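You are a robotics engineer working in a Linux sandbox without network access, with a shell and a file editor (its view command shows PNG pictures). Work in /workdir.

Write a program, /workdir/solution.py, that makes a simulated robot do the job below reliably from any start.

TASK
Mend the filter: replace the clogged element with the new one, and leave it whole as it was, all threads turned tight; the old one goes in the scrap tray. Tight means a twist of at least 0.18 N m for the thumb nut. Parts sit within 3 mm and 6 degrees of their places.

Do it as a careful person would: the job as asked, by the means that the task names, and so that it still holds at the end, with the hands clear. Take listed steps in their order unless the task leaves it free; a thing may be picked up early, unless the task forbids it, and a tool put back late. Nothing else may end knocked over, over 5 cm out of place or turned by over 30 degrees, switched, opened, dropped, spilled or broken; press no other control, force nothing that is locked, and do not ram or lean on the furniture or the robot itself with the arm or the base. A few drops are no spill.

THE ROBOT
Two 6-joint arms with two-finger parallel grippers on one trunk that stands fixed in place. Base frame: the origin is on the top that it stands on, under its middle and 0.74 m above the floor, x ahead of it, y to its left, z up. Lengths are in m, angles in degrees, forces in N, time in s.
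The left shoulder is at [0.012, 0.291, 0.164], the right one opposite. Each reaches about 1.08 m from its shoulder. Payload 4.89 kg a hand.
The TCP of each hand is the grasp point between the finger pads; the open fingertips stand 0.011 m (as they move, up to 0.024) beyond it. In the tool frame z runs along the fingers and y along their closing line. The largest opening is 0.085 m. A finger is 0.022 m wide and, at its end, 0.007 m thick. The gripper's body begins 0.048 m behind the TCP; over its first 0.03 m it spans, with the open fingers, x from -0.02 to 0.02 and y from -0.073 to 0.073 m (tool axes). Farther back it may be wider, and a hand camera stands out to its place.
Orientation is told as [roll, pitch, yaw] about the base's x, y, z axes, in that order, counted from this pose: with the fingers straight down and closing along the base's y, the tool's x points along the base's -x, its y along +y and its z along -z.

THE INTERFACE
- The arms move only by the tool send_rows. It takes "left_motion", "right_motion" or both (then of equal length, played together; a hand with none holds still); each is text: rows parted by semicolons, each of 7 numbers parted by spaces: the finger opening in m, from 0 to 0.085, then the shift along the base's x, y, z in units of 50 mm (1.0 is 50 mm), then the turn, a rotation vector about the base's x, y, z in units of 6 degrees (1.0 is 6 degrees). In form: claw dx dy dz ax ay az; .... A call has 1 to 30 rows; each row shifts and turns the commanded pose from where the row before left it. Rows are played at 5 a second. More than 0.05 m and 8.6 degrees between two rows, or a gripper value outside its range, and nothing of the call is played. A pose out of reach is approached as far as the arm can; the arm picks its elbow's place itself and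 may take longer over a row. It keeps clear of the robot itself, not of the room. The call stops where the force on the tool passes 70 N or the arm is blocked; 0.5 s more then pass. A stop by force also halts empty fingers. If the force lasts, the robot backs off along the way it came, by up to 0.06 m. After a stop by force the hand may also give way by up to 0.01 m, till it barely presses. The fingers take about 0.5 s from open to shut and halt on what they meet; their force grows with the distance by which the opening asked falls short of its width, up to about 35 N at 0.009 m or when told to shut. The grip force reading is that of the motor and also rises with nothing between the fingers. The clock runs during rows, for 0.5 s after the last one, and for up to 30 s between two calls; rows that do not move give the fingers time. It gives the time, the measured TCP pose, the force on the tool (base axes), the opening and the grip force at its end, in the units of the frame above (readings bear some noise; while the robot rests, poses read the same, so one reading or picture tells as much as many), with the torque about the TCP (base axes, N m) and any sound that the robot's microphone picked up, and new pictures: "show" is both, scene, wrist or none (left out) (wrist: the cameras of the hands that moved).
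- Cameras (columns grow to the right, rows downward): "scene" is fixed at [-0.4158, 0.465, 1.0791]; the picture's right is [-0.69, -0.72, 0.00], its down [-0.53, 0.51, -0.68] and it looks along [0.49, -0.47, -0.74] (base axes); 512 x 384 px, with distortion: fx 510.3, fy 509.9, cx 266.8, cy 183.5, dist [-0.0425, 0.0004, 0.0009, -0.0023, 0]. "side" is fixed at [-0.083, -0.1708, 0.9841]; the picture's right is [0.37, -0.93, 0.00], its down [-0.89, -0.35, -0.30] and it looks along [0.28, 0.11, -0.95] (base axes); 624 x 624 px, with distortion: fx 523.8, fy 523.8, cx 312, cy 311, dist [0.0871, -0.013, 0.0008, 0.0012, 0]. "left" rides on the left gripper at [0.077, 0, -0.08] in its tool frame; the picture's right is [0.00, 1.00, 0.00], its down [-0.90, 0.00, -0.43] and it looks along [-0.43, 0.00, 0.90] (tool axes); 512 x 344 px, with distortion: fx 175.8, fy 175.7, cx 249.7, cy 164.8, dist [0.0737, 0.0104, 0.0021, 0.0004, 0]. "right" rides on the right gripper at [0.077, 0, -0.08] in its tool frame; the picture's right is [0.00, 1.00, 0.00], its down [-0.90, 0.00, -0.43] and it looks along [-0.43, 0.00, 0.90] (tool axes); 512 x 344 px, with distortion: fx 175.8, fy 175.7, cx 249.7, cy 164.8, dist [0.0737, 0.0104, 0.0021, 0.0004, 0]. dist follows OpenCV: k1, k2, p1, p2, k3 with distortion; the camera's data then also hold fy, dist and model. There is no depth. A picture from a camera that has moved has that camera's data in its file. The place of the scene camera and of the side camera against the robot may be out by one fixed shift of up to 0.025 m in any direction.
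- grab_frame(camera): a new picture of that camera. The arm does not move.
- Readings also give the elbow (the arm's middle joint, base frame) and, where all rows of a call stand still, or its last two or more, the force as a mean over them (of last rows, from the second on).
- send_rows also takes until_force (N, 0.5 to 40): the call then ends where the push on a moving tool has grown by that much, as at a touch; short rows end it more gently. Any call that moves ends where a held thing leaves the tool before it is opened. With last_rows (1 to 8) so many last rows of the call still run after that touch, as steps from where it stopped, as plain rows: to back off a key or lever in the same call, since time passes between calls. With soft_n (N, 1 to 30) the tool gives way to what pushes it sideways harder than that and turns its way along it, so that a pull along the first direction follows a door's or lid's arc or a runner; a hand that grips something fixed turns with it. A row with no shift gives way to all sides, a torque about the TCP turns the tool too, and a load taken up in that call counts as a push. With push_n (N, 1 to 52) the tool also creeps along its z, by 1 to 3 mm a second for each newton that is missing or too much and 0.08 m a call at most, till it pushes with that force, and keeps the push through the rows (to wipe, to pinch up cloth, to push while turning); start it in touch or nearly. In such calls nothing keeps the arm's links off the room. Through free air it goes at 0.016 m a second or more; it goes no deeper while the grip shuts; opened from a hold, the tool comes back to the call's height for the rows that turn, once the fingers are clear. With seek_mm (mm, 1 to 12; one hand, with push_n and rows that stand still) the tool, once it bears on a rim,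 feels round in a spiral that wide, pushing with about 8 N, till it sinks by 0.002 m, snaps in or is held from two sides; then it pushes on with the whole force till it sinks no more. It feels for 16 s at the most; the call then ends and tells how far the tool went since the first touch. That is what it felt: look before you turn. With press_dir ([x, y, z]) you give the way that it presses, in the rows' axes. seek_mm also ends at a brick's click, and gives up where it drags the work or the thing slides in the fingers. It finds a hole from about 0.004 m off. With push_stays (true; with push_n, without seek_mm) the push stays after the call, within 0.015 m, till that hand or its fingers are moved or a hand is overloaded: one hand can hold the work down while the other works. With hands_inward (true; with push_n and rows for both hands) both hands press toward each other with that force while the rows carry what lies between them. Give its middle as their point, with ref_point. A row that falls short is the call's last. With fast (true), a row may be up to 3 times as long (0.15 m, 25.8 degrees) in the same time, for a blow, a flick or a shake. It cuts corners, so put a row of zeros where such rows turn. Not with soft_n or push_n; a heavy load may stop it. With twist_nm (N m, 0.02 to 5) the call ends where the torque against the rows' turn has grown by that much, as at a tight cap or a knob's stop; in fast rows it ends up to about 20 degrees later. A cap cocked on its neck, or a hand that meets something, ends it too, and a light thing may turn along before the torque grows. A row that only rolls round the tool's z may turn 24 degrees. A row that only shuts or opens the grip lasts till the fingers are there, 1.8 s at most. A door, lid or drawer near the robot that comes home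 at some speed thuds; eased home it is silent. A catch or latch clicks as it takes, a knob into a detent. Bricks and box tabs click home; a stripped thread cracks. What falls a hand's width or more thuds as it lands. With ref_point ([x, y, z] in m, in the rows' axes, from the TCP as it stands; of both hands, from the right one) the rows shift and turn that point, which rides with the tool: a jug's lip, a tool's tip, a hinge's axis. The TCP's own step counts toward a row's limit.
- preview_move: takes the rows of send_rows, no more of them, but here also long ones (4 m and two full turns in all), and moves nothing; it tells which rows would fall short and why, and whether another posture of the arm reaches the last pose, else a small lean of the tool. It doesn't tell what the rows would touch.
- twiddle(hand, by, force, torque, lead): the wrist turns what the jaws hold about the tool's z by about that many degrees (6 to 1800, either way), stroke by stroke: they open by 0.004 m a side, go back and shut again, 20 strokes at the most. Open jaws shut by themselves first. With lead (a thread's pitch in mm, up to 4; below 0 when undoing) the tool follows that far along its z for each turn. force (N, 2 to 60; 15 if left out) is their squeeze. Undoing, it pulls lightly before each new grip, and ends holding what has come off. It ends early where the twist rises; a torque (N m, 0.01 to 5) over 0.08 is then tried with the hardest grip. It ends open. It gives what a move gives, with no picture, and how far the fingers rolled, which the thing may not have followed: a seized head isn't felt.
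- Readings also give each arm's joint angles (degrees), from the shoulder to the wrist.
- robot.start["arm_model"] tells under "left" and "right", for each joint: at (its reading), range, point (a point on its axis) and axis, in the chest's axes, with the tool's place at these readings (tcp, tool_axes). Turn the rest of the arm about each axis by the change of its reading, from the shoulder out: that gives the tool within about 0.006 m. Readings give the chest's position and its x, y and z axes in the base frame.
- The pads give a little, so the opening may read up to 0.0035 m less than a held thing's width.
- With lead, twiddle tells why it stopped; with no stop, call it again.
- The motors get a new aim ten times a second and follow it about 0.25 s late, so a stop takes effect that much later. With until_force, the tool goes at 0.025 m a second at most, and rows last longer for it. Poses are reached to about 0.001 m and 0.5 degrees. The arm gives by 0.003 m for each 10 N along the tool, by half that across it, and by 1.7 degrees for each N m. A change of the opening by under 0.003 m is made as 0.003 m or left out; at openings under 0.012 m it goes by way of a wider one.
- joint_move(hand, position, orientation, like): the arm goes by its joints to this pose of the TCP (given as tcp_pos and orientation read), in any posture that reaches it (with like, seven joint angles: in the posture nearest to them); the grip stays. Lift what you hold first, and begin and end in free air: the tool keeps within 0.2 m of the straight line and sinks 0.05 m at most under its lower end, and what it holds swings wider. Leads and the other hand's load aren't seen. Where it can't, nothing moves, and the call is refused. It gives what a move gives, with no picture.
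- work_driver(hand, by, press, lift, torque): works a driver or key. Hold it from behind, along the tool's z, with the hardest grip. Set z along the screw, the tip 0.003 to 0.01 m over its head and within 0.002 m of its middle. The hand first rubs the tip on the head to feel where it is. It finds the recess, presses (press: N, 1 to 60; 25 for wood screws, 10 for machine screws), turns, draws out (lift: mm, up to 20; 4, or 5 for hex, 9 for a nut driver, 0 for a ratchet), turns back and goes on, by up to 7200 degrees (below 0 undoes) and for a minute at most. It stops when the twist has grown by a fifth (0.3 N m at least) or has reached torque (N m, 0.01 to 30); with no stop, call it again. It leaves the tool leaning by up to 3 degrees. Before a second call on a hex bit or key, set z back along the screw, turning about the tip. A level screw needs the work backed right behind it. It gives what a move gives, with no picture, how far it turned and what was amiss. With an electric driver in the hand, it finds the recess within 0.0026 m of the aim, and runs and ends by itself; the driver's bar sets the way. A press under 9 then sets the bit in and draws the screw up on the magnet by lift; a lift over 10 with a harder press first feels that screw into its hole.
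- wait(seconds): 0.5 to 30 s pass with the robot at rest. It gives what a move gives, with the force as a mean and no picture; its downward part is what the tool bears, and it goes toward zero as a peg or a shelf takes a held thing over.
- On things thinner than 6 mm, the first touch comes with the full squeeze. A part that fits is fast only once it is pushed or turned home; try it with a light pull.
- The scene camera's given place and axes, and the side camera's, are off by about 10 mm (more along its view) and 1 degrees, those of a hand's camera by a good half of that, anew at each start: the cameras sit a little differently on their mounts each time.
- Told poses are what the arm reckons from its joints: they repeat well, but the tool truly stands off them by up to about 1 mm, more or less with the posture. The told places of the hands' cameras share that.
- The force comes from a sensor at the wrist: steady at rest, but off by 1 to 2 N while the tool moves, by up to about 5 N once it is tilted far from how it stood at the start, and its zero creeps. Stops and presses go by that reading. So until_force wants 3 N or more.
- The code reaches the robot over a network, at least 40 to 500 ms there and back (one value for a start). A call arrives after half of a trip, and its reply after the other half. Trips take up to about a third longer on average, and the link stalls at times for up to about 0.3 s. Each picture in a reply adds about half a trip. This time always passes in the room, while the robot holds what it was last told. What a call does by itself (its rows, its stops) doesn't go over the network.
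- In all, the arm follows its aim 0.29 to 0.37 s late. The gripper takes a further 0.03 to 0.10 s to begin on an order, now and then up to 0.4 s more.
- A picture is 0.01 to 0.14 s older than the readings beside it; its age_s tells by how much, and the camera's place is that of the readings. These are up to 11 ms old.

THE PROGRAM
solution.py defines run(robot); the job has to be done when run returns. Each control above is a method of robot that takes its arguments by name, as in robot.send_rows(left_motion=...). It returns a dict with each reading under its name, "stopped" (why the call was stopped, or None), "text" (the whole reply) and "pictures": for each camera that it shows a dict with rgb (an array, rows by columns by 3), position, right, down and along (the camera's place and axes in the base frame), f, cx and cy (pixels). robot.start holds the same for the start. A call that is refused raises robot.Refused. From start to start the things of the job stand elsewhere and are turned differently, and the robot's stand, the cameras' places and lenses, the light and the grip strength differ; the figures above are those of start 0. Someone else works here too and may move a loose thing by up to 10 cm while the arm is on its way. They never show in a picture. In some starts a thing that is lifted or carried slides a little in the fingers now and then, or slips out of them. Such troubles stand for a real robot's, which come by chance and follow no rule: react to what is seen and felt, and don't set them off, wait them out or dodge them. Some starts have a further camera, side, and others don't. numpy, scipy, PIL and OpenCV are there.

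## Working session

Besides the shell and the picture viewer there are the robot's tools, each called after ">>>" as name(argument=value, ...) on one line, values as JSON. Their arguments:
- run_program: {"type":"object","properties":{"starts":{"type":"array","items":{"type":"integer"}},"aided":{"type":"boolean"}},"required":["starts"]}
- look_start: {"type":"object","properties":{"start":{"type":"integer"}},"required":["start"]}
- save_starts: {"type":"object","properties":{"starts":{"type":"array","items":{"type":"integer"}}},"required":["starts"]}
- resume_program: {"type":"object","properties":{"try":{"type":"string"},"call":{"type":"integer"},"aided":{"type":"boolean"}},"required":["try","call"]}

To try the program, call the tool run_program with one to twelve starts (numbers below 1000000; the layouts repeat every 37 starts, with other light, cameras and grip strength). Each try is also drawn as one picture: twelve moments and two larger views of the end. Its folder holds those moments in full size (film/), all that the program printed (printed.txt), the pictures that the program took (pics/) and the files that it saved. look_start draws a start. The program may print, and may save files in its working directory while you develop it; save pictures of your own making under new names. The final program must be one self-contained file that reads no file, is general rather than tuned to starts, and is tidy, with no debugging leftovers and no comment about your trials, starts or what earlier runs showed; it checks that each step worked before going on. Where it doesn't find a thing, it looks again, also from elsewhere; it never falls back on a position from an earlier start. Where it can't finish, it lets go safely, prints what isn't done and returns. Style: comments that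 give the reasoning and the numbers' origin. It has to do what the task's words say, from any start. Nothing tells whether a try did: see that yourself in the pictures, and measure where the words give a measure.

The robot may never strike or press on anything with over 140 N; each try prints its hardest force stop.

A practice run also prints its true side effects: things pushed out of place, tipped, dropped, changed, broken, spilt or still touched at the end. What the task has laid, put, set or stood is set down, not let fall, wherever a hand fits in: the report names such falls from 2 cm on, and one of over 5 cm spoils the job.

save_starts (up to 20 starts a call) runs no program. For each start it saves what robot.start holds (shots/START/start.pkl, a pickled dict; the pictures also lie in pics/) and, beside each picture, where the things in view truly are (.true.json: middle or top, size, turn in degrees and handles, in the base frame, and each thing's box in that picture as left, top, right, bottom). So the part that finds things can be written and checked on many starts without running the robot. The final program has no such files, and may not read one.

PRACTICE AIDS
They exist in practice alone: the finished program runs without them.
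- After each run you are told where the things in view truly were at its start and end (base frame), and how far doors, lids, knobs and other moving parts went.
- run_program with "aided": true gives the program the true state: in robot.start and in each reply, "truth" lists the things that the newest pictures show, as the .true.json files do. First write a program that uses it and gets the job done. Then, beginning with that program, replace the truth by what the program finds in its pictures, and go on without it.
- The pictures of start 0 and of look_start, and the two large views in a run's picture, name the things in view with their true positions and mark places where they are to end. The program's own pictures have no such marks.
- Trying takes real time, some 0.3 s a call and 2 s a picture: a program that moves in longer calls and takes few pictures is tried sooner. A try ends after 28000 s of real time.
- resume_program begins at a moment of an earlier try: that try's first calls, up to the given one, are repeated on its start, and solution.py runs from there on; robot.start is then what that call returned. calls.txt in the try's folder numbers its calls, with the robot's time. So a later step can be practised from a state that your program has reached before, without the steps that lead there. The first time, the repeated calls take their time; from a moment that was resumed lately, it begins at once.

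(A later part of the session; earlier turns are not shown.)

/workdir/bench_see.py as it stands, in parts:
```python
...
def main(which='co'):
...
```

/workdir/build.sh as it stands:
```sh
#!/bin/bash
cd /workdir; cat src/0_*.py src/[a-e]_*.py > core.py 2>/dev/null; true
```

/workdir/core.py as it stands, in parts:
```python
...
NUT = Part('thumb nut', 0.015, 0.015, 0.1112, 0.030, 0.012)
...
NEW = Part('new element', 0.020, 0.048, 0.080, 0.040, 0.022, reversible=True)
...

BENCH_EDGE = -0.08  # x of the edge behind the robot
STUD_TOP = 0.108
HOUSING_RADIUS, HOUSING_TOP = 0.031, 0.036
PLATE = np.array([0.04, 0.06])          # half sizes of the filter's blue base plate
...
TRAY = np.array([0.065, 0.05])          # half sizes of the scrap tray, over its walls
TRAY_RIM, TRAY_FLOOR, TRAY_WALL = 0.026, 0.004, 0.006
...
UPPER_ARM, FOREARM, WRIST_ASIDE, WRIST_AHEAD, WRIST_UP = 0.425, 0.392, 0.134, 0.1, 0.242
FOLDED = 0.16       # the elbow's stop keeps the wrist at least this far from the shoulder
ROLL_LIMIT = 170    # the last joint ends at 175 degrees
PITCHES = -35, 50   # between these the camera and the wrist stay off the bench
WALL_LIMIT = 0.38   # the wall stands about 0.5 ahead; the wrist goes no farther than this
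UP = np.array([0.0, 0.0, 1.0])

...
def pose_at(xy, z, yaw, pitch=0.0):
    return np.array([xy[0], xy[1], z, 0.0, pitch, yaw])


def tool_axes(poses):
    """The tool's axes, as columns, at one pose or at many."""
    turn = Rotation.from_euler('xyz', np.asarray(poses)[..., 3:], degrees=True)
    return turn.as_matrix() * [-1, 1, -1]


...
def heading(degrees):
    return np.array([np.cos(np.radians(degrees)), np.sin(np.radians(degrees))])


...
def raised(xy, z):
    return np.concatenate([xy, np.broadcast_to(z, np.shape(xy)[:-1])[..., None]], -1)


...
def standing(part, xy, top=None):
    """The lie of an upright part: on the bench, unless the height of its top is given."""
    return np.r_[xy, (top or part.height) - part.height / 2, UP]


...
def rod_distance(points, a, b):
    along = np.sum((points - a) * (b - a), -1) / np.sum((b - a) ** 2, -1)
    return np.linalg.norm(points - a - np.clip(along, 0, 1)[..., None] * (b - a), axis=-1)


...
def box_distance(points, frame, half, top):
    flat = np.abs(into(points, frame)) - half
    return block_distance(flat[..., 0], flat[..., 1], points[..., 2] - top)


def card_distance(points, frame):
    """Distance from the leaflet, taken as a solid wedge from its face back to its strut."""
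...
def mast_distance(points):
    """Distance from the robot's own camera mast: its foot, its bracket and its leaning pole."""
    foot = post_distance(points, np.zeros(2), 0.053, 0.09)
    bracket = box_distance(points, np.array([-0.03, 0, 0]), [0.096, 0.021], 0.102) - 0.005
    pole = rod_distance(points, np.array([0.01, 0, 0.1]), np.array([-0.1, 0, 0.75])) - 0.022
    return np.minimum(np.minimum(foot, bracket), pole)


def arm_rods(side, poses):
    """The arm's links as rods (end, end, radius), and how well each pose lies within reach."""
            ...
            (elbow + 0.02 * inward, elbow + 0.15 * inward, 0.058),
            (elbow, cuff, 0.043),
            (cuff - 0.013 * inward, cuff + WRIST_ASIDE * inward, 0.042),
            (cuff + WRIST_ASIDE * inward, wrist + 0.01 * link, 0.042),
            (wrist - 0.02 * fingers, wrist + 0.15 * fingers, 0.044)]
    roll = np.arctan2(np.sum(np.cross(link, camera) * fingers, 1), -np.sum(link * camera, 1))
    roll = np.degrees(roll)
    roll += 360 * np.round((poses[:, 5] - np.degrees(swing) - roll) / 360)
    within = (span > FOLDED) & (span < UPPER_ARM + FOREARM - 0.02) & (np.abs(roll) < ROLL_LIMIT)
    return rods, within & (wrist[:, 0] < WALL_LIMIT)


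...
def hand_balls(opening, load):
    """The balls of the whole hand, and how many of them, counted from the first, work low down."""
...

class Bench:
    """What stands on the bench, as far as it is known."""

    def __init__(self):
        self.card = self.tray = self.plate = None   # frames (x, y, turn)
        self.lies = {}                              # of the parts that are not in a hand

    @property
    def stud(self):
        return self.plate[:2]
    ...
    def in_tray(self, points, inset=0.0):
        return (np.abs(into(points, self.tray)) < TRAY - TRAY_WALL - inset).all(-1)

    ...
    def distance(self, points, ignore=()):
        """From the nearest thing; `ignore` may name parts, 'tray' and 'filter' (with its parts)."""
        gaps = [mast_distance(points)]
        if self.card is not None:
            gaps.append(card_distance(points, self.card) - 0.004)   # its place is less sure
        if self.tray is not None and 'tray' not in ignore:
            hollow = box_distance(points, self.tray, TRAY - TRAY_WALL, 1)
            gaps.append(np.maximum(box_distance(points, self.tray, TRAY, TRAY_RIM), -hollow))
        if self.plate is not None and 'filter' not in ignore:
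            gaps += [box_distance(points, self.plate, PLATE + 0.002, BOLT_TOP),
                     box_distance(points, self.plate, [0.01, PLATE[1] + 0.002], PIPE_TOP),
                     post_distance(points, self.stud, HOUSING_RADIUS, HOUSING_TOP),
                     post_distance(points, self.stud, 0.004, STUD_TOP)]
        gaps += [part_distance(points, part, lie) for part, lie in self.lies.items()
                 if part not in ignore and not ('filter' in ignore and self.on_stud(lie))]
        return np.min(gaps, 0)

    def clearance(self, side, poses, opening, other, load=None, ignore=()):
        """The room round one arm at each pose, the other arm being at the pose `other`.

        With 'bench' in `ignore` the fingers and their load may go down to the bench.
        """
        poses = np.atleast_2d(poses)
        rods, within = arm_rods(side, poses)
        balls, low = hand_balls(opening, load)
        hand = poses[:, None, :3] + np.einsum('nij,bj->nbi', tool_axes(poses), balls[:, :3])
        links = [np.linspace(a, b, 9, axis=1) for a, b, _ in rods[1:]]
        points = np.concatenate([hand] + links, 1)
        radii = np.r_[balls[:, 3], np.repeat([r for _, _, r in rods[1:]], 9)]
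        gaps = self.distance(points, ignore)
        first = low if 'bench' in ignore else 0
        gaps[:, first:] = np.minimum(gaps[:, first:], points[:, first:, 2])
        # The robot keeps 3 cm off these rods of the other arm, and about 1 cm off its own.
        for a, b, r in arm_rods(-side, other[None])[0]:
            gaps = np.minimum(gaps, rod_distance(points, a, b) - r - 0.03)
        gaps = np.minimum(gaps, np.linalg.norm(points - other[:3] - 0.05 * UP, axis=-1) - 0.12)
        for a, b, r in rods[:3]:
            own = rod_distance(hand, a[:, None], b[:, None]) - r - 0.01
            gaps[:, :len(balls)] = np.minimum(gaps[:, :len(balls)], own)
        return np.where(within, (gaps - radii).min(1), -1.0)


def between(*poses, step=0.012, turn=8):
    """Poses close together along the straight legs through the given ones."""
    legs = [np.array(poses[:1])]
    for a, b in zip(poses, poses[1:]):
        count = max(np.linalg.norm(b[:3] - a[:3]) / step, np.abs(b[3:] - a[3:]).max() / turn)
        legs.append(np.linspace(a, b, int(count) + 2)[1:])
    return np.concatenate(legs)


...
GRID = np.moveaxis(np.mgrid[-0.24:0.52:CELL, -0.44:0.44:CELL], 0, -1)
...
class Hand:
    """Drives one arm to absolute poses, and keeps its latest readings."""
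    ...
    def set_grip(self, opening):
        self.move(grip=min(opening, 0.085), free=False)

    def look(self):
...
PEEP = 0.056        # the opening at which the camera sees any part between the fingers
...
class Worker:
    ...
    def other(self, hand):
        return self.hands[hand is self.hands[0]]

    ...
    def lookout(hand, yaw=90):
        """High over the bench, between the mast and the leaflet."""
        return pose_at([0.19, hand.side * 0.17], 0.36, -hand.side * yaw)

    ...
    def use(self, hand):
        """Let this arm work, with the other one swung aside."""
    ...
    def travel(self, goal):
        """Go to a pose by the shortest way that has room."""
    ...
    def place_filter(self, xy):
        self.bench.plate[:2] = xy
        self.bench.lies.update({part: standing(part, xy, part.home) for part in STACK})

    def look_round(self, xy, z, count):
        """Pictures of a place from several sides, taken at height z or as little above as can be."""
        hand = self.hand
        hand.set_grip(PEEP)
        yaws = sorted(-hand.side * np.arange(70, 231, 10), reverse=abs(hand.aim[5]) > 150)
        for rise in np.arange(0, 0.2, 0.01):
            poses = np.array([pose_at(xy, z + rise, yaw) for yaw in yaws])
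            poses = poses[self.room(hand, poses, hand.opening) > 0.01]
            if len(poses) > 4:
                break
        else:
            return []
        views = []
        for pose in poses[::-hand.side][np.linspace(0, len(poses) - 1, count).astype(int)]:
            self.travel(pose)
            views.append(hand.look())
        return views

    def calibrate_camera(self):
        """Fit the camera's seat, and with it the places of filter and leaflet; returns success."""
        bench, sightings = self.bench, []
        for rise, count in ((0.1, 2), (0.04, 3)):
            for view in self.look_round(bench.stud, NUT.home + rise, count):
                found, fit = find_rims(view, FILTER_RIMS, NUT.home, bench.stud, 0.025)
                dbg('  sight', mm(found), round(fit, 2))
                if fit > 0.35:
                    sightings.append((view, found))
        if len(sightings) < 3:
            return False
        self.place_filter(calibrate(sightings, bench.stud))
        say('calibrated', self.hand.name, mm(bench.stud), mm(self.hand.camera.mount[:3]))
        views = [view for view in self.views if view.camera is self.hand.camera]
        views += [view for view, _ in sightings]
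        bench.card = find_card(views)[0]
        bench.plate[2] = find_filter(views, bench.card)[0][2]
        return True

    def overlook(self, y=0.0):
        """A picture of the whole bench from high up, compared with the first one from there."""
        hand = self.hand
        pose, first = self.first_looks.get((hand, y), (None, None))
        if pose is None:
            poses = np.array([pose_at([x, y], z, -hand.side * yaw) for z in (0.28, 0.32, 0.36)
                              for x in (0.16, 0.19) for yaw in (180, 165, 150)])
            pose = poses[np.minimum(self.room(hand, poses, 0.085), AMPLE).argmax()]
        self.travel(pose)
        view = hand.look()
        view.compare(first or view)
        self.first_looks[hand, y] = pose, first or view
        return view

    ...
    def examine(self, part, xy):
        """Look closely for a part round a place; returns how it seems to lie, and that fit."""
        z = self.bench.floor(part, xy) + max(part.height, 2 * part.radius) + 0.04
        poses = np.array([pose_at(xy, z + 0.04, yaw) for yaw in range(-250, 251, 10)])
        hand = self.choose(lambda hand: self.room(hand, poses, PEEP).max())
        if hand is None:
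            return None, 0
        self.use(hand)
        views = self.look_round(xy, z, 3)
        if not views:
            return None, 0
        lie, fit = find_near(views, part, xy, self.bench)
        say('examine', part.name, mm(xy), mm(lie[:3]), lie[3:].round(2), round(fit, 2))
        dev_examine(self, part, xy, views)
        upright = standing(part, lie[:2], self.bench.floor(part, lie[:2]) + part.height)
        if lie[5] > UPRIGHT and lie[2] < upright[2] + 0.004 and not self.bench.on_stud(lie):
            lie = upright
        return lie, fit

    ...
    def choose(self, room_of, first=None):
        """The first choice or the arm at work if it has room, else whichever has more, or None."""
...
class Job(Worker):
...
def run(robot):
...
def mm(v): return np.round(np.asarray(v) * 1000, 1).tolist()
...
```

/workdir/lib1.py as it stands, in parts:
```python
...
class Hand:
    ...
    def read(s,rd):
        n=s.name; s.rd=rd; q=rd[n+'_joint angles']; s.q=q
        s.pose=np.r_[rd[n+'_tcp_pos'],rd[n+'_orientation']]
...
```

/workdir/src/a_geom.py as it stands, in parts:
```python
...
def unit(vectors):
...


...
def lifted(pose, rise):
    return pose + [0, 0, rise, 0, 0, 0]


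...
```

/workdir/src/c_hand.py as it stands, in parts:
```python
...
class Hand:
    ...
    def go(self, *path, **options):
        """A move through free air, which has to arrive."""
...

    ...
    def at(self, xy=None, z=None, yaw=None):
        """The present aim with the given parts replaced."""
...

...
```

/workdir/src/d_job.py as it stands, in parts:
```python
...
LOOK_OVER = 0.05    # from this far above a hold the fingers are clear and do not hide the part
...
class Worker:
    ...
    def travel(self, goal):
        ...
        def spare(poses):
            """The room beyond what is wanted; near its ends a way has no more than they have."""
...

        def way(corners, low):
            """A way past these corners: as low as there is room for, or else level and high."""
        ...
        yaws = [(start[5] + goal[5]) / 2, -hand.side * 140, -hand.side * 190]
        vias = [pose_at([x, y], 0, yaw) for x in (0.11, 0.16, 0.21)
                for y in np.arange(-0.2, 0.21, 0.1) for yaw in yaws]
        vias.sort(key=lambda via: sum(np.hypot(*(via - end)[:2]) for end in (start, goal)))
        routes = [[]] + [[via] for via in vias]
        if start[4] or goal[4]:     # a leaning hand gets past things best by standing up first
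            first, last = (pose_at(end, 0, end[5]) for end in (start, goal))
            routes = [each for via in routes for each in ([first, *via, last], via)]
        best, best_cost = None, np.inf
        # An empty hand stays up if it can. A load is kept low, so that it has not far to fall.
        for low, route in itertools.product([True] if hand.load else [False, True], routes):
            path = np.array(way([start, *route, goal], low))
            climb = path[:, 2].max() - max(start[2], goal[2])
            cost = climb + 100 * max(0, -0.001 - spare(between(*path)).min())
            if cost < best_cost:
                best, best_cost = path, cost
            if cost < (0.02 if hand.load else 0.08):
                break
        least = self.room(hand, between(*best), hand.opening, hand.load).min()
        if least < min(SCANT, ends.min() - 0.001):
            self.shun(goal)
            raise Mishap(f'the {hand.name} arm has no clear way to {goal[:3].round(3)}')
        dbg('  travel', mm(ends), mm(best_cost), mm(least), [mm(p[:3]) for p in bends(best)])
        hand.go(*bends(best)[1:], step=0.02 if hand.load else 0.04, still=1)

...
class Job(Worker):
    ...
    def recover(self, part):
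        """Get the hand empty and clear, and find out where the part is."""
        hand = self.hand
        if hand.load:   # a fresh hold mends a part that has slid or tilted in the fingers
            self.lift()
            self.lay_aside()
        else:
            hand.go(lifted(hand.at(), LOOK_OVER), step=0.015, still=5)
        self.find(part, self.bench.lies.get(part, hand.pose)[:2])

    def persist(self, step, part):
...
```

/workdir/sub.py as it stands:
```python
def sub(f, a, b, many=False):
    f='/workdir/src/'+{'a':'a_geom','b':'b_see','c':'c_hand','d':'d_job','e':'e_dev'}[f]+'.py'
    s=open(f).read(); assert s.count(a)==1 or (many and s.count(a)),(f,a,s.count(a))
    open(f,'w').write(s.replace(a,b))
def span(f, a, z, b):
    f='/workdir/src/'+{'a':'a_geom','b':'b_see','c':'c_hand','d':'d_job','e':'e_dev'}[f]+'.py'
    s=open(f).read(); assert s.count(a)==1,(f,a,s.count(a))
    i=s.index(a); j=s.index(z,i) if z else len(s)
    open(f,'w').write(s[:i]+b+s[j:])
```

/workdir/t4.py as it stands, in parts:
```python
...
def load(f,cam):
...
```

```bash
cd /workdir; cat > /tmp/p.py <<'EOF'
import sys; sys.path.insert(0,'/workdir')
from sub import *
sub('a',"""WALL_LIMIT = 0.38   # the wall stands about 0.5 ahead; the wrist goes no farther than this
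""","")
sub('a',"""BENCH_EDGE = -0.08  # x of the edge behind the robot
""","""# The leaflet stands against a wall, which is either ahead of the robot or close behind its elbows.
WALL_AHEAD, WALL_BEHIND = 0.47, -0.265      # their x, less 0.015 for a switch on the wall
BENCH_EDGE = -0.08  # x of the edge behind the robot
""")
sub('a',"""    within = (span > FOLDED) & (span < UPPER_ARM + FOREARM - 0.02) & (np.abs(roll) < ROLL_LIMIT)
    return rods, within & (wrist[:, 0] < WALL_LIMIT)
""","""    return rods, (span > FOLDED) & (span < UPPER_ARM + FOREARM - 0.02) & (np.abs(roll) < ROLL_LIMIT)
""")
sub('a','''class Bench:
    """What stands''','''def arm_balls(poses, balls, rods):
    """The middles, pose by pose, and the radii of a hand's balls and of balls along some rods."""
    hand = poses[:, None, :3] + np.einsum('nij,bj->nbi', tool_axes(poses), balls[:, :3])
    links = [np.linspace(a, b, 9, axis=1) for a, b, _ in rods]
    radii = np.r_[balls[:, 3], np.repeat([radius for _, _, radius in rods], 9)]
    return np.concatenate([hand] + links, 1), radii


def own_clearance(side, poses, rods, other):
    """The room before the robot stops a hand: 3 cm short of either arm, as if it were wide open."""
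    balls = hand_balls(0.085, None)[0]
    balls[-2:, 3] -= 0.015      # it lets the camera come nearer
    points, radii = arm_balls(poses, balls, rods[5:])
    gaps = [rod_distance(points, a[:, None], b[:, None]) - radius
            for a, b, radius in rods[:3] + arm_rods(-side, other[None])[0]]
    gaps.append(np.linalg.norm(points - other[:3] - 0.05 * UP, axis=-1) - 0.09)     # the other hand
    return (np.min(gaps, 0) - radii).min(1) - 0.03


class Bench:
    """What stands''')
span('a',"        gaps = [mast_distance(points)]","            gaps += [box_distance(points, self.plate, PLATE + 0.002","""        x = points[..., 0]
        gaps = [mast_distance(points), WALL_AHEAD - x if self.card[0] > 0 else x - WALL_BEHIND,
                card_distance(points, self.card) - 0.004]   # its place is less sure
        if 'tray' not in ignore:
            hollow = box_distance(points, self.tray, TRAY - TRAY_WALL, 1)
            gaps.append(np.maximum(box_distance(points, self.tray, TRAY, TRAY_RIM), -hollow))
        if 'filter' not in ignore:
""")
span('a',"        hand = poses[:, None, :3] + np.einsum('nij,bj->nbi', tool_axes(poses), balls[:, :3])\n        links = [np.linspace(a, b, 9, axis=1) for a, b, _ in rods[1:]]","def between(","""        points, radii = arm_balls(poses, balls, rods[1:])
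        gaps = self.distance(points, ignore)
        first = low if 'bench' in ignore else 0
        gaps[:, first:] = np.minimum(gaps[:, first:], points[:, first:, 2])
        room = np.minimum((gaps - radii).min(1), own_clearance(side, poses, rods, other))
        return np.where(within, room, -1.0)


""")
sub('d','''        """High over the bench, between the mast and the leaflet."""
        return pose_at([0.19, hand.side * 0.17], 0.36, -hand.side * yaw)''','''        """High over the bench, clear of the mast and, with its elbow, of a wall behind."""
        return pose_at([0.22, hand.side * 0.14], 0.36, -hand.side * yaw)''')
sub('d',"for x in (0.16, 0.19) for yaw in (180, 165, 150)","for x in (0.16, 0.19, 0.22) for yaw in (180, 165, 150)")
sub('d',"""        poses = np.array([pose_at(xy, z + 0.04, yaw) for yaw in range(-250, 251, 10)])
        hand = self.choose(lambda hand: self.room(hand, poses, PEEP).max())
        if hand is None:
            return None, 0
        self.use(hand)
        views = self.look_round(xy, z, 3)
""","""        # The arm that can come nearer looks; a change of arms has to gain 5 cm.
        ways = {hand: self.look_poses(hand, xy, z) for hand in self.hands}
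        self.use(min(ways, key=lambda hand: min([1, *ways[hand][:, 2]]) + 0.05 * (hand is not self.hand)))
        views = self.look_round(xy, z, 3)
""")
span('d',"    def look_round(self","    def calibrate_camera",'''    def look_poses(self, hand, xy, z):
        """Poses over a place that face different ways, at height z or as little above as can be."""
        for rise in np.arange(0, 0.2, 0.01):
            poses = np.array([pose_at(xy, z + rise, -hand.side * yaw) for yaw in range(70, 231, 10)])
            clear = self.room(hand, poses, PEEP) > 0.01
            if clear.sum() > 4:
                return poses[clear]
        return poses[:0]

    def look_round(self, xy, z, count):
        """Pictures of a place from several sides."""
        hand, views = self.hand, []
        poses = self.look_poses(hand, xy, z)[::-1 if abs(hand.aim[5]) > 150 else 1]
        if len(poses):
            hand.set_grip(PEEP)
            for pose in poses[np.linspace(0, len(poses) - 1, count).astype(int)]:
                self.travel(pose)
                views.append(hand.look())
        return views

''')
EOF
python3 /tmp/p.py && ./build.sh && python3 -c "import core"
cat > mock.py <<'EOF'
"""Offline planning test: kinematic robot, truth instead of vision, random moves of loose things."""
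import sys, os, json, glob, pickle, time, inspect, io, contextlib
sys.path.insert(0, '/workdir'); os.chdir('/tmp')
import core
from core import *
def truth(layout):
    T = {}
    for f in glob.glob(f'/workdir/shots/{layout}/pics/*.true.json'):
        for t in json.load(open(f))['things']:
            T.setdefault(t['name'], t)
    return T
class World: pass
def simulate(layout, seed, rate):
    rng = np.random.default_rng(seed * 100 + layout)
    T = truth(layout); W = World(); W.notes = []; W.least = 1; W.travels = 0
    class Robot:
        start = pickle.load(open(f'/workdir/shots/{layout}/start.pkl', 'rb'))
        class Refused(Exception): pass
    job = Job(Robot); b = job.bench
    c = T['filter leaflet']; turn = c['yaw'] + 90
    card = np.r_[np.array(c['centre'][:2]) - heading(turn) * 0.0965, turn]
    t = T['scrap tray']; tray = np.r_[(t.get('centre') or t.get('top'))[:2], t['yaw']]
    stud = np.array(T['thumb nut']['centre'][:2]); W.true = {NEW: np.array(T['new element']['centre'][:2])}; W.tray = tray
    def recognise():
        b.card, b.tray, b.plate = card, tray.copy(), np.r_[stud, 0.]
        b.lies[NEW] = standing(NEW, W.true[NEW]); job.place_filter(stud); return []
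    job.recognise = recognise
    xs = (-0.05, 0.45) if card[0] > 0 else (-0.2, 0.27)
    def bare(views):
        feet = np.minimum(*[np.linalg.norm(GRID - [0.06, y], axis=-1) for y in (0.42, -0.42)])
        return (GRID[..., 0] > xs[0]) & (GRID[..., 0] < xs[1]) & (feet > 0.12) & (b.distance(raised(GRID, 0.003)) > 0.034) & ~b.in_tray(GRID)
    core.bare_bench = bare
    class V:
        camera = None
        def compare(s, o): pass
    def move(s, *path, grip=None, **o):
        if grip is not None:
            s.grip = grip; s.opening = grip
            if inspect.stack()[2].function in ('grasp', 'regrip') and grip < 0.046: s.opening = grip + 0.0075
        caller = [f.function for f in inspect.stack()[1:4]]
        if path:
            goal = path[-1].copy(); why = None
            if caller[0] == 'lower' and caller[1] in ('set_down', 'put_on_stud', 'feel_top'):
                goal[2] += {'set_down': 0.008, 'put_on_stud': 0.005, 'feel_top': 0.004}[caller[1]]; why = 'touch'
            if b.card is not None and (caller[1] in ('travel', 'use', 'recover')):
                r = b.clearance(s.side, between(s.aim, *path), s.opening, job.other(s).pose, s.load).min()
                if r < W.least: W.least, W.where = r, (caller[1:], mm(s.aim[:3]), mm(goal[:3]))
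                W.travels += 1
            s.aim = goal; s.pose = goal.copy(); return why
    core.Hand.move = move
    core.Hand.look = lambda s: V()
    core.Hand.reaches = lambda s, p: True
    def calib():
        n = sum(len(job.look_round(b.stud, NUT.home + rise, count)) for rise, count in ((0.1, 2), (0.04, 3))); return n > 2
    job.calibrate_camera = calib
    job.review = lambda: job.overlook()
    job.nut_is_free = lambda: True
    job.screw_down = lambda: None
    job.feel_top0, job.feel_top = job.feel_top, lambda: job.feel_top0() * 0
    rel = job.release
    def release():
        part = job.hand.load.part; rel(); W.true[part] = b.lies[part][:2].copy()
    job.release = release
    W.moved = 0
    def shove(xy, radius, ignore):
        for _ in range(50):
            new = xy + rng.uniform(0.05, 0.075) * heading(rng.uniform(0, 360))
            feet = min(np.linalg.norm(new - [0.06, y]) for y in (0.42, -0.42))
            if b.distance(raised(new, 0.005), ignore) > radius + 0.015 and not ('tray' not in ignore and b.in_tray(new)) and feet > 0.09 + radius and xs[0] < new[0] < xs[1]:
                return new
        return xy
    def rims(view, r, top, near, reach):
        part = inspect.stack()[1].frame.f_locals['part']
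        if inspect.stack()[2].function == 'fetch' and not W.moved and rng.random() < rate:
            W.moved = 1; W.true[part] = shove(W.true[part], part.radius, [part]); W.notes.append((part.name, mm(W.true[part])))
        return (W.true[part], 1) if np.linalg.norm(W.true[part] - near) < reach else (near, 0)
    core.find_rims = rims
    core.find_near = lambda views, part, xy, bench: (standing(part, W.true[part]), float(np.linalg.norm(W.true[part] - xy) < 0.03))
    core.find_part = lambda view, part, bench, no=(): (standing(part, W.true[part] + rng.normal(0, 0.003, 2)), 1)
    core.dev_examine = lambda *a: None
    def follow(view):
        if job.hand.load and not W.moved and rng.random() < rate / 2:
            W.moved = 1; b.tray[:2] = shove(b.tray[:2], 0.06, ['tray']); W.notes.append(('tray', mm(b.tray[:2]))); return True
        return False
    job.follow_tray = follow
    uses = [0]; use = job.use
    def counted(hand):
        uses[0] += hand is not job.hand; use(hand)
    job.use = counted
    core.Job = lambda robot: job
    core.dev_save = lambda: None
    out = io.StringIO(); t0 = time.time()
    with contextlib.redirect_stdout(out):
        core.run(Robot)
    core.Job = Job
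    lines = out.getvalue().strip().split('\n')
    return lines[-1].startswith('Done'), f'{layout}/{seed} main {job.main and job.main.name} uses {uses[0]} least {mm(W.least)} t {time.time() - t0:.0f} {W.notes}', lines, W
if __name__ == '__main__':
    rate = float(sys.argv[1]); seeds = eval(sys.argv[2]); layouts = eval(sys.argv[3]) if len(sys.argv) > 3 else range(37)
    n = good = 0
    for seed in seeds:
        for layout in layouts:
            ok, text, lines, W = simulate(layout, seed, rate); n += 1; good += ok
            if not ok or W.least < 0.003 or len(lines) > 1 + W.moved or os.environ.get('ALL'):
                print('ok ' if ok else 'BAD', text, W.where if W.least < 0.003 else '', list(dict.fromkeys(l[:110] for l in lines if 'does not stand where' not in l and 'Done' not in l)), flush=True)
    print(good, 'of', n)
EOF
ALL=1 python3 mock.py 0 [0] [0,1,3,6,17]
```

```text
ok  0/0 main left uses 2 least 11.0 t 3 []  []
ok  1/0 main left uses 4 least 11.0 t 6 []  []
ok  3/0 main left uses 4 least 11.0 t 3 []  []Traceback (most recent call last):
  File "/workdir/mock.py", line 103, in <module>
    ok, text, lines, W = simulate(layout, seed, rate); n += 1; good += ok
                         ~~~~~~~~^^^^^^^^^^^^^^^^^^^^
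  File "/workdir/mock.py", line 20, in simulate
    c = T['filter leaflet']; turn = c['yaw'] + 90
        ~^^^^^^^^^^^^^^^^^^
KeyError: 'filter leaflet'
```

```bash
cd /workdir; grep -h "^survey" runs/026_start128/log.txt; python3 - <<'EOF'
import json,glob
for s in range(37):
    names={t['name'] for f in glob.glob(f'/workdir/shots/{s}/pics/*.true.json') for t in json.load(open(f))['things']}
    miss={'filter leaflet','scrap tray','thumb nut','new element'}-names
    if miss:
        print(s,miss)
        for d in glob.glob('/workdir/runs/*/log.txt'):
            if int(d.split('start')[1].split('/')[0])%37==s:
                for l in open(d):
                    if l.startswith('survey'): print('    ',l.strip()); break
EOF
```

```text
6 {'filter leaflet'}
     survey [-7.30e-02 -7.30e-02  1.84e+02] [ 0.103 -0.04  10.   ] [  0.089   0.154 -80.   ] [ 0.188 -0.177  0.   ] [0.29 0.4  0.65 0.78]
     survey [-6.90e-02 -8.40e-02  1.82e+02] [ 0.109 -0.041 10.   ] [  0.095   0.15  -85.   ] [ 0.192 -0.174  0.   ] [0.32 0.48 0.81 0.91]
17 {'filter leaflet'}
23 {'scrap tray'}
     survey [ 0.251  0.04  -4.   ] [ 1.42e-01 -4.00e-03 -1.00e+01] [  0.098  -0.221 -60.   ] [0.016 0.129 0.   ] [0.6  0.33 0.61 0.57]
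     survey [ 0.252  0.038 -4.   ] [ 1.43e-01 -9.00e-03  1.00e+01] [  0.102  -0.23  -60.   ] [0.015 0.119 0.   ] [0.52 0.41 0.79 0.59]
     survey [ 0.251  0.04  -4.   ] [ 1.42e-01 -4.00e-03 -1.00e+01] [  0.097  -0.221 -60.   ] [0.016 0.128 0.   ] [0.6  0.34 0.62 0.58]
```

```bash
cd /workdir; head -3 runs/026_start128/log.txt | cut -c1-150; ls runs/026_start128 runs/017_start54; grep -rh "leaflet" runs/017_start54/*.txt runs/026_start128/*.txt | head -3 | cut -c1-600
```

```text
    l 5.8 [189.3, 168.9, 360.1] [0.0, 0.3, -170.3] err [-0.7, -1.1, 0.1] F [0.2, 0.5, 0.1] Tz 0.0 op 0.0851 
    l 7.9 [189.9, 169.9, 359.9] [0.1, 0.0, -90.3] err [-0.1, -0.1, -0.1] F [-0.2, 0.1, 0.1] Tz 0.01 op 0.0851 
    r 13.5 [188.8, -170.2, 359.6] [-0.1, 0.3, 169.9] err [-1.2, -0.2, -0.4] F [0.5, 0.1, 1.0] Tz -0.02 op 0.0851 
runs/017_start54:
calls.txt
data.pkl
film
film.png
pics
printed.txt
solution.py

runs/026_start128:
calls.txt
film
film.png
log.txt
pics
printed.txt
shots.pkl
solution.py
```

>>> run_program(starts=[165])

```text
start 165: the program ran to its end; ended at 741 s after 452 calls; force stops 0; side effects: none; picture: runs/036_start165/film.png
truly, at the start (base frame, m): new element middle [0.249, -0.045, 0.024], turned 118.0 degrees; spring seat middle [0.105, -0.04, 0.086], turned 90.0 degrees; filter bowl middle [0.105, -0.04, 0.064], turned 90.0 degrees; thumb nut middle [0.105, -0.04, 0.104], turned 90.0 degrees; clogged element middle [0.105, -0.04, 0.056], turned 90.0 degrees; scrap tray top [0.147, 0.138, 0.004], turned 56.0 degrees
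truly, at the end (base frame, m): new element middle [0.105, -0.04, 0.056], turned 67.0 degrees; spring seat middle [0.105, -0.041, 0.086], turned 32.0 degrees; filter bowl middle [0.106, -0.04, 0.064], turned 91.0 degrees; thumb nut middle [0.105, -0.04, 0.104], turned 7.0 degrees; clogged element middle [0.148, 0.137, 0.028], turned 140.0 degrees; scrap tray top [0.147, 0.138, 0.004], turned 56.0 degrees; scrap tray middle [0.147, 0.138, 0.013], turned 56.0 degrees
Trying again: the spring seat does not stand where it should.
Done: the filter is whole, its nut is tight and the old element is in the tray.
```

```bash
cd /workdir; grep -h "^survey" runs/036_start165/log.txt; grep -c leant runs/036_start165/log.txt; C=$(grep -h "^survey" runs/036_start165/log.txt | head -1 | sed 's/survey \[//; s/\].*//' | awk '{print $1","$2","$3}'); python3 - <<EOF
s=open('mock.py').read()
s=s.replace("""    c = T['filter leaflet']; turn = c['yaw'] + 90
    card = np.r_[np.array(c['centre'][:2]) - heading(turn) * 0.0965, turn]
    t = T['scrap tray'];""","""    if layout in (6, 17): card = np.array({6: [-0.071, -0.08, 183], 17: [$C]}[layout])
    else:
        c = T['filter leaflet']; turn = c['yaw'] + 90
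        card = np.r_[np.array(c['centre'][:2]) - heading(turn) * 0.099, turn]
    t = T.get('scrap tray', dict(centre=[0.102, -0.234], yaw=-58));""")
open('mock.py','w').write(s)
EOF
(ALL=1 python3 mock.py 0 [0] "range(0,18)" > /tmp/m1.txt 2>&1 &  ALL=1 python3 mock.py 0 [0] "range(18,37)" > /tmp/m2.txt 2>&1; wait); cat /tmp/m1.txt /tmp/m2.txt | cut -c1-260
```

```text
survey [-6.50e-02 -1.18e-01  1.78e+02] [  0.106  -0.034 -10.   ] [ 0.147  0.137 50.   ] [ 0.246 -0.041  0.   ] [0.29 0.41 0.74 0.87]
0
ok  0/0 main left uses 2 least 11.0 t 3 []  []
ok  1/0 main left uses 4 least 11.0 t 6 []  []
ok  2/0 main left uses 2 least 11.0 t 3 []  []
ok  3/0 main left uses 4 least 11.0 t 4 []  []
ok  4/0 main left uses 2 least 11.0 t 3 []  []
ok  5/0 main left uses 2 least 11.0 t 3 []  []
ok  6/0 main right uses 2 least 11.0 t 64 []  []
ok  7/0 main right uses 2 least 11.0 t 3 []  []
ok  8/0 main right uses 2 least 11.0 t 4 []  []
ok  9/0 main left uses 4 least 11.0 t 3 []  []
ok  10/0 main right uses 4 least 11.0 t 4 []  []
ok  11/0 main left uses 2 least 11.0 t 3 []  []
ok  12/0 main left uses 2 least 11.0 t 3 []  []
ok  13/0 main left uses 2 least 11.0 t 4 []  []
ok  14/0 main left uses 2 least 11.0 t 3 []  []
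ok  15/0 main right uses 2 least 11.0 t 3 []  []
ok  16/0 main left uses 2 least 11.0 t 3 []  []
ok  17/0 main left uses 2 least 11.0 t 14 []  []
18 of 18
ok  18/0 main right uses 2 least 11.0 t 3 []  []
ok  19/0 main left uses 2 least 11.0 t 3 []  []
ok  20/0 main right uses 2 least 9.6 t 3 []  []
ok  21/0 main left uses 2 least 11.0 t 3 []  []
ok  22/0 main right uses 2 least 11.0 t 10 []  []
ok  23/0 main left uses 2 least 11.0 t 3 []  []
ok  24/0 main left uses 2 least 11.0 t 3 []  []
ok  25/0 main left uses 2 least 11.0 t 5 []  []
ok  26/0 main left uses 2 least 11.0 t 3 []  []
ok  27/0 main right uses 2 least 11.0 t 4 []  []
ok  28/0 main left uses 2 least 11.0 t 3 []  []
ok  29/0 main left uses 2 least 11.0 t 4 []  []
ok  30/0 main left uses 2 least 11.0 t 3 []  []
ok  31/0 main right uses 4 least 11.0 t 4 []  []
ok  32/0 main right uses 2 least 11.0 t 4 []  []
ok  33/0 main left uses 2 least 11.0 t 3 []  []
ok  34/0 main left uses 2 least 11.0 t 3 []  []
ok  35/0 main left uses 2 least 11.0 t 3 []  []
ok  36/0 main left uses 2 least 11.0 t 4 []  []
19 of 19
```

```bash
cd /workdir; python3 mock.py 0 [0] [6] >/dev/null; grep travel /tmp/log.txt | cut -c1-200 | awk '$4>80' | head -12; (timeout 560 python3 mock.py 0.35 "range(1,3)" > /tmp/m1.txt 2>&1 &  timeout 560 python3 mock.py 0.35 "range(3,5)" > /tmp/m2.txt 2>&1; wait); cat /tmp/m1.txt /tmp/m2.txt | cut -c1-420
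```

```text
  travel [21.9, 20.0] 391.5 17.6 [[220.0, -140.0, 360.0], [210.0, -100.0, 360.0], [105.0, -40.0, 360.0], [105.0, -40.0, 211.2]]
  travel [20.0, 19.0] 370.2 17.6 [[105.0, -40.0, 151.2], [105.0, -40.0, 280.0], [110.0, 100.0, 280.0], [220.0, 0.0, 280.0]]
  travel [19.0, 23.3] 370.2 17.6 [[220.0, 0.0, 280.0], [110.0, 100.0, 280.0], [160.0, 140.0, 280.0]]
  travel [23.3, 21.9] 440.0 17.6 [[160.0, 140.0, 280.0], [160.0, 140.0, 360.0], [160.0, 0.0, 360.0], [220.0, -140.0, 360.0]]
  travel [19.0, 20.0] 370.2 17.6 [[220.0, 0.0, 280.0], [110.0, 100.0, 280.0], [105.0, -40.0, 280.0], [105.0, -40.0, 143.0]]
  travel [33.6, 19.0] 370.2 17.6 [[12.0, -116.0, 114.5], [12.0, -116.0, 280.0], [110.0, 100.0, 280.0], [220.0, 0.0, 280.0]]
  travel [19.0, 20.0] 370.2 17.6 [[220.0, 0.0, 280.0], [110.0, 100.0, 280.0], [105.0, -40.0, 280.0], [105.0, -40.0, 158.3]]
  travel [19.0, 20.0] 370.2 17.6 [[220.0, 0.0, 280.0], [110.0, 100.0, 280.0], [105.0, -40.0, 280.0], [105.0, -40.0, 130.6]]
  travel [32.0, 19.0] 370.2 17.6 [[90.0, 153.0, 102.0], [90.0, 153.0, 280.0], [110.0, 100.0, 280.0], [220.0, 0.0, 280.0]]
  travel [20.0, 19.0] 370.2 17.6 [[105.0, -40.0, 130.6], [105.0, -40.0, 280.0], [110.0, 100.0, 280.0], [220.0, 0.0, 280.0]]
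  travel [20.0, 19.0] 370.2 17.6 [[105.0, -40.0, 158.3], [105.0, -40.0, 280.0], [110.0, 100.0, 280.0], [220.0, 0.0, 280.0]]
  travel [19.0, 33.6] 370.2 17.6 [[220.0, 0.0, 280.0], [110.0, 100.0, 280.0], [12.0, -116.0, 280.0], [12.0, -116.0, 114.5]]
ok  6/1 main right uses 2 least -2.8 t 89 [('new element', [136.3, -161.2])] (['recover', 'persist'], [188.0, -173.0, 98.0], [188.0, -173.0, 148.0]) []
74 of 74
BAD 22/3 main right uses 2 least 10.4 t 17 [('spring seat', [154.7, 333.7])]  ['Stopped: the spring seat is nowhere to be seen. Not done: fit the spring seat, fit the bowl, fit the thumb nut']
73 of 74
```

```bash
cd /workdir; cat > /tmp/p.py <<'EOF'
import sys; sys.path.insert(0,'/workdir')
from sub import *
span('d',"    def look_poses(self","    def look_round",'''    def look_poses(self, hand, xy, z):
        """Poses at height z over a place, facing different ways, or as little off as can be."""
        inward = unit(self.bench.stud + [0.03, 0] - xy)
        for rise, slant in itertools.product(np.arange(0, 0.2, 0.01), (0, 0.7)):
            poses = np.array([pose_at(xy + slant * rise * inward, z + rise, -hand.side * yaw)
                              for yaw in range(70, 231, 10)])
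            clear = self.room(hand, poses, PEEP) > 0.01
            if clear.sum() > 4:
                return poses[clear]
        return poses[:0]

''')
span('d',"        best, best_cost = None, np.inf","        least = self.room(hand, between(*best)","""        # An empty hand stays up if it can. A load is kept low, so that it has not far to fall.
        styles = [True] if hand.load else [False, True]
        best, best_cost = None, np.inf
        for tried, (route, low) in enumerate(itertools.product(routes, styles)):
            path = np.array(way([start, *route, goal], low))
            climb = path[:, 2].max() - max(start[2], goal[2])
            # Each mm of missing room is as bad as a climb of 0.1 m; each detour adds a little.
            cost = climb + 100 * max(0, -0.001 - spare(between(*path)).min()) + 0.005 * tried
            cost += 0.3 * (low and not hand.load)
            if cost < best_cost:
                best, best_cost = path, cost
            if best_cost < (0.02 if hand.load else 0.08) + 0.025 * tried:
                break
""")
sub('d',"""        else:
            hand.go(lifted(hand.at(), LOOK_OVER), step=0.015, still=5)
""","""        else:
            above = lifted(hand.at(), LOOK_OVER)
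            clear = self.room(hand, above, hand.opening, ignore=[part, 'filter', 'tray']) > 0
            hand.go(above if clear else hand.at(), step=0.015, still=5)
""")
EOF
python3 /tmp/p.py && ./build.sh && ALL=1 python3 mock.py 0.35 [1,3] [6,17,22]; grep travel /tmp/log.txt | cut -c1-200 | awk '$4>80' | head -5; (timeout 500 python3 mock.py 0.5 "range(5,8)" > /tmp/m1.txt 2>&1 &  timeout 500 python3 mock.py 0.5 "range(8,20)" [1,3,6,10,17,26,31,9] > /tmp/m2.txt 2>&1; wait); cat /tmp/m1.txt /tmp/m2.txt | cut -c1-420
```

```text
ok  6/1 main right uses 2 least 11.0 t 11 [('new element', [136.3, -161.2])]  []
ok  17/1 main left uses 2 least 10.1 t 3 [('new element', [198.0, -64.3])]  []
ok  22/1 main right uses 2 least 11.0 t 7 [('new element', [36.0, 232.5])]  []
ok  6/3 main right uses 2 least 11.0 t 9 [('tray', [124.2, 199.3])]  []
ok  17/3 main left uses 2 least 11.0 t 4 [('new element', [265.1, 16.5])]  []
ok  22/3 main right uses 4 least 10.4 t 12 [('spring seat', [154.7, 333.7])]  []
6 of 6
  travel [21.9, 20.0] 393.3 17.6 [[220.0, -140.0, 360.0], [105.0, -40.0, 360.0], [105.0, -40.0, 211.2]]
  travel [20.0, 19.0] 442.2 17.6 [[105.0, -40.0, 151.2], [105.0, -40.0, 280.0], [220.0, 0.0, 280.0]]
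  travel [19.0, 23.3] 408.0 17.6 [[220.0, 0.0, 280.0], [160.0, 100.0, 280.0], [160.0, 140.0, 280.0]]
  travel [23.3, 21.9] 441.5 17.6 [[160.0, 140.0, 280.0], [160.0, 140.0, 360.0], [220.0, -140.0, 360.0]]
  travel [19.0, 20.0] 439.8 17.6 [[220.0, 0.0, 280.0], [105.0, -40.0, 280.0], [105.0, -40.0, 143.0]]
111 of 111
BAD 17/9 main left uses 2 least 11.0 t 7 [('tray', [138.0, 202.2])]  ['Trying again: the left arm has no room at the tray.', 'Stopped: the left arm has no room at the tray. Not done: scrap the clogged element, fit the new element, fit t']
BAD 1/16 main left uses 3 least 11.0 t 12 [('tray', [194.4, -290.3])]  ['Trying again: the right arm has no room at the tray.', 'Stopped: the right arm has no room at the tray. Not done: scrap the clogged element, fit the new element, fit ']
94 of 96
```

```bash
cd /workdir; cp core.py solution.py
```

```text
(no output)
```

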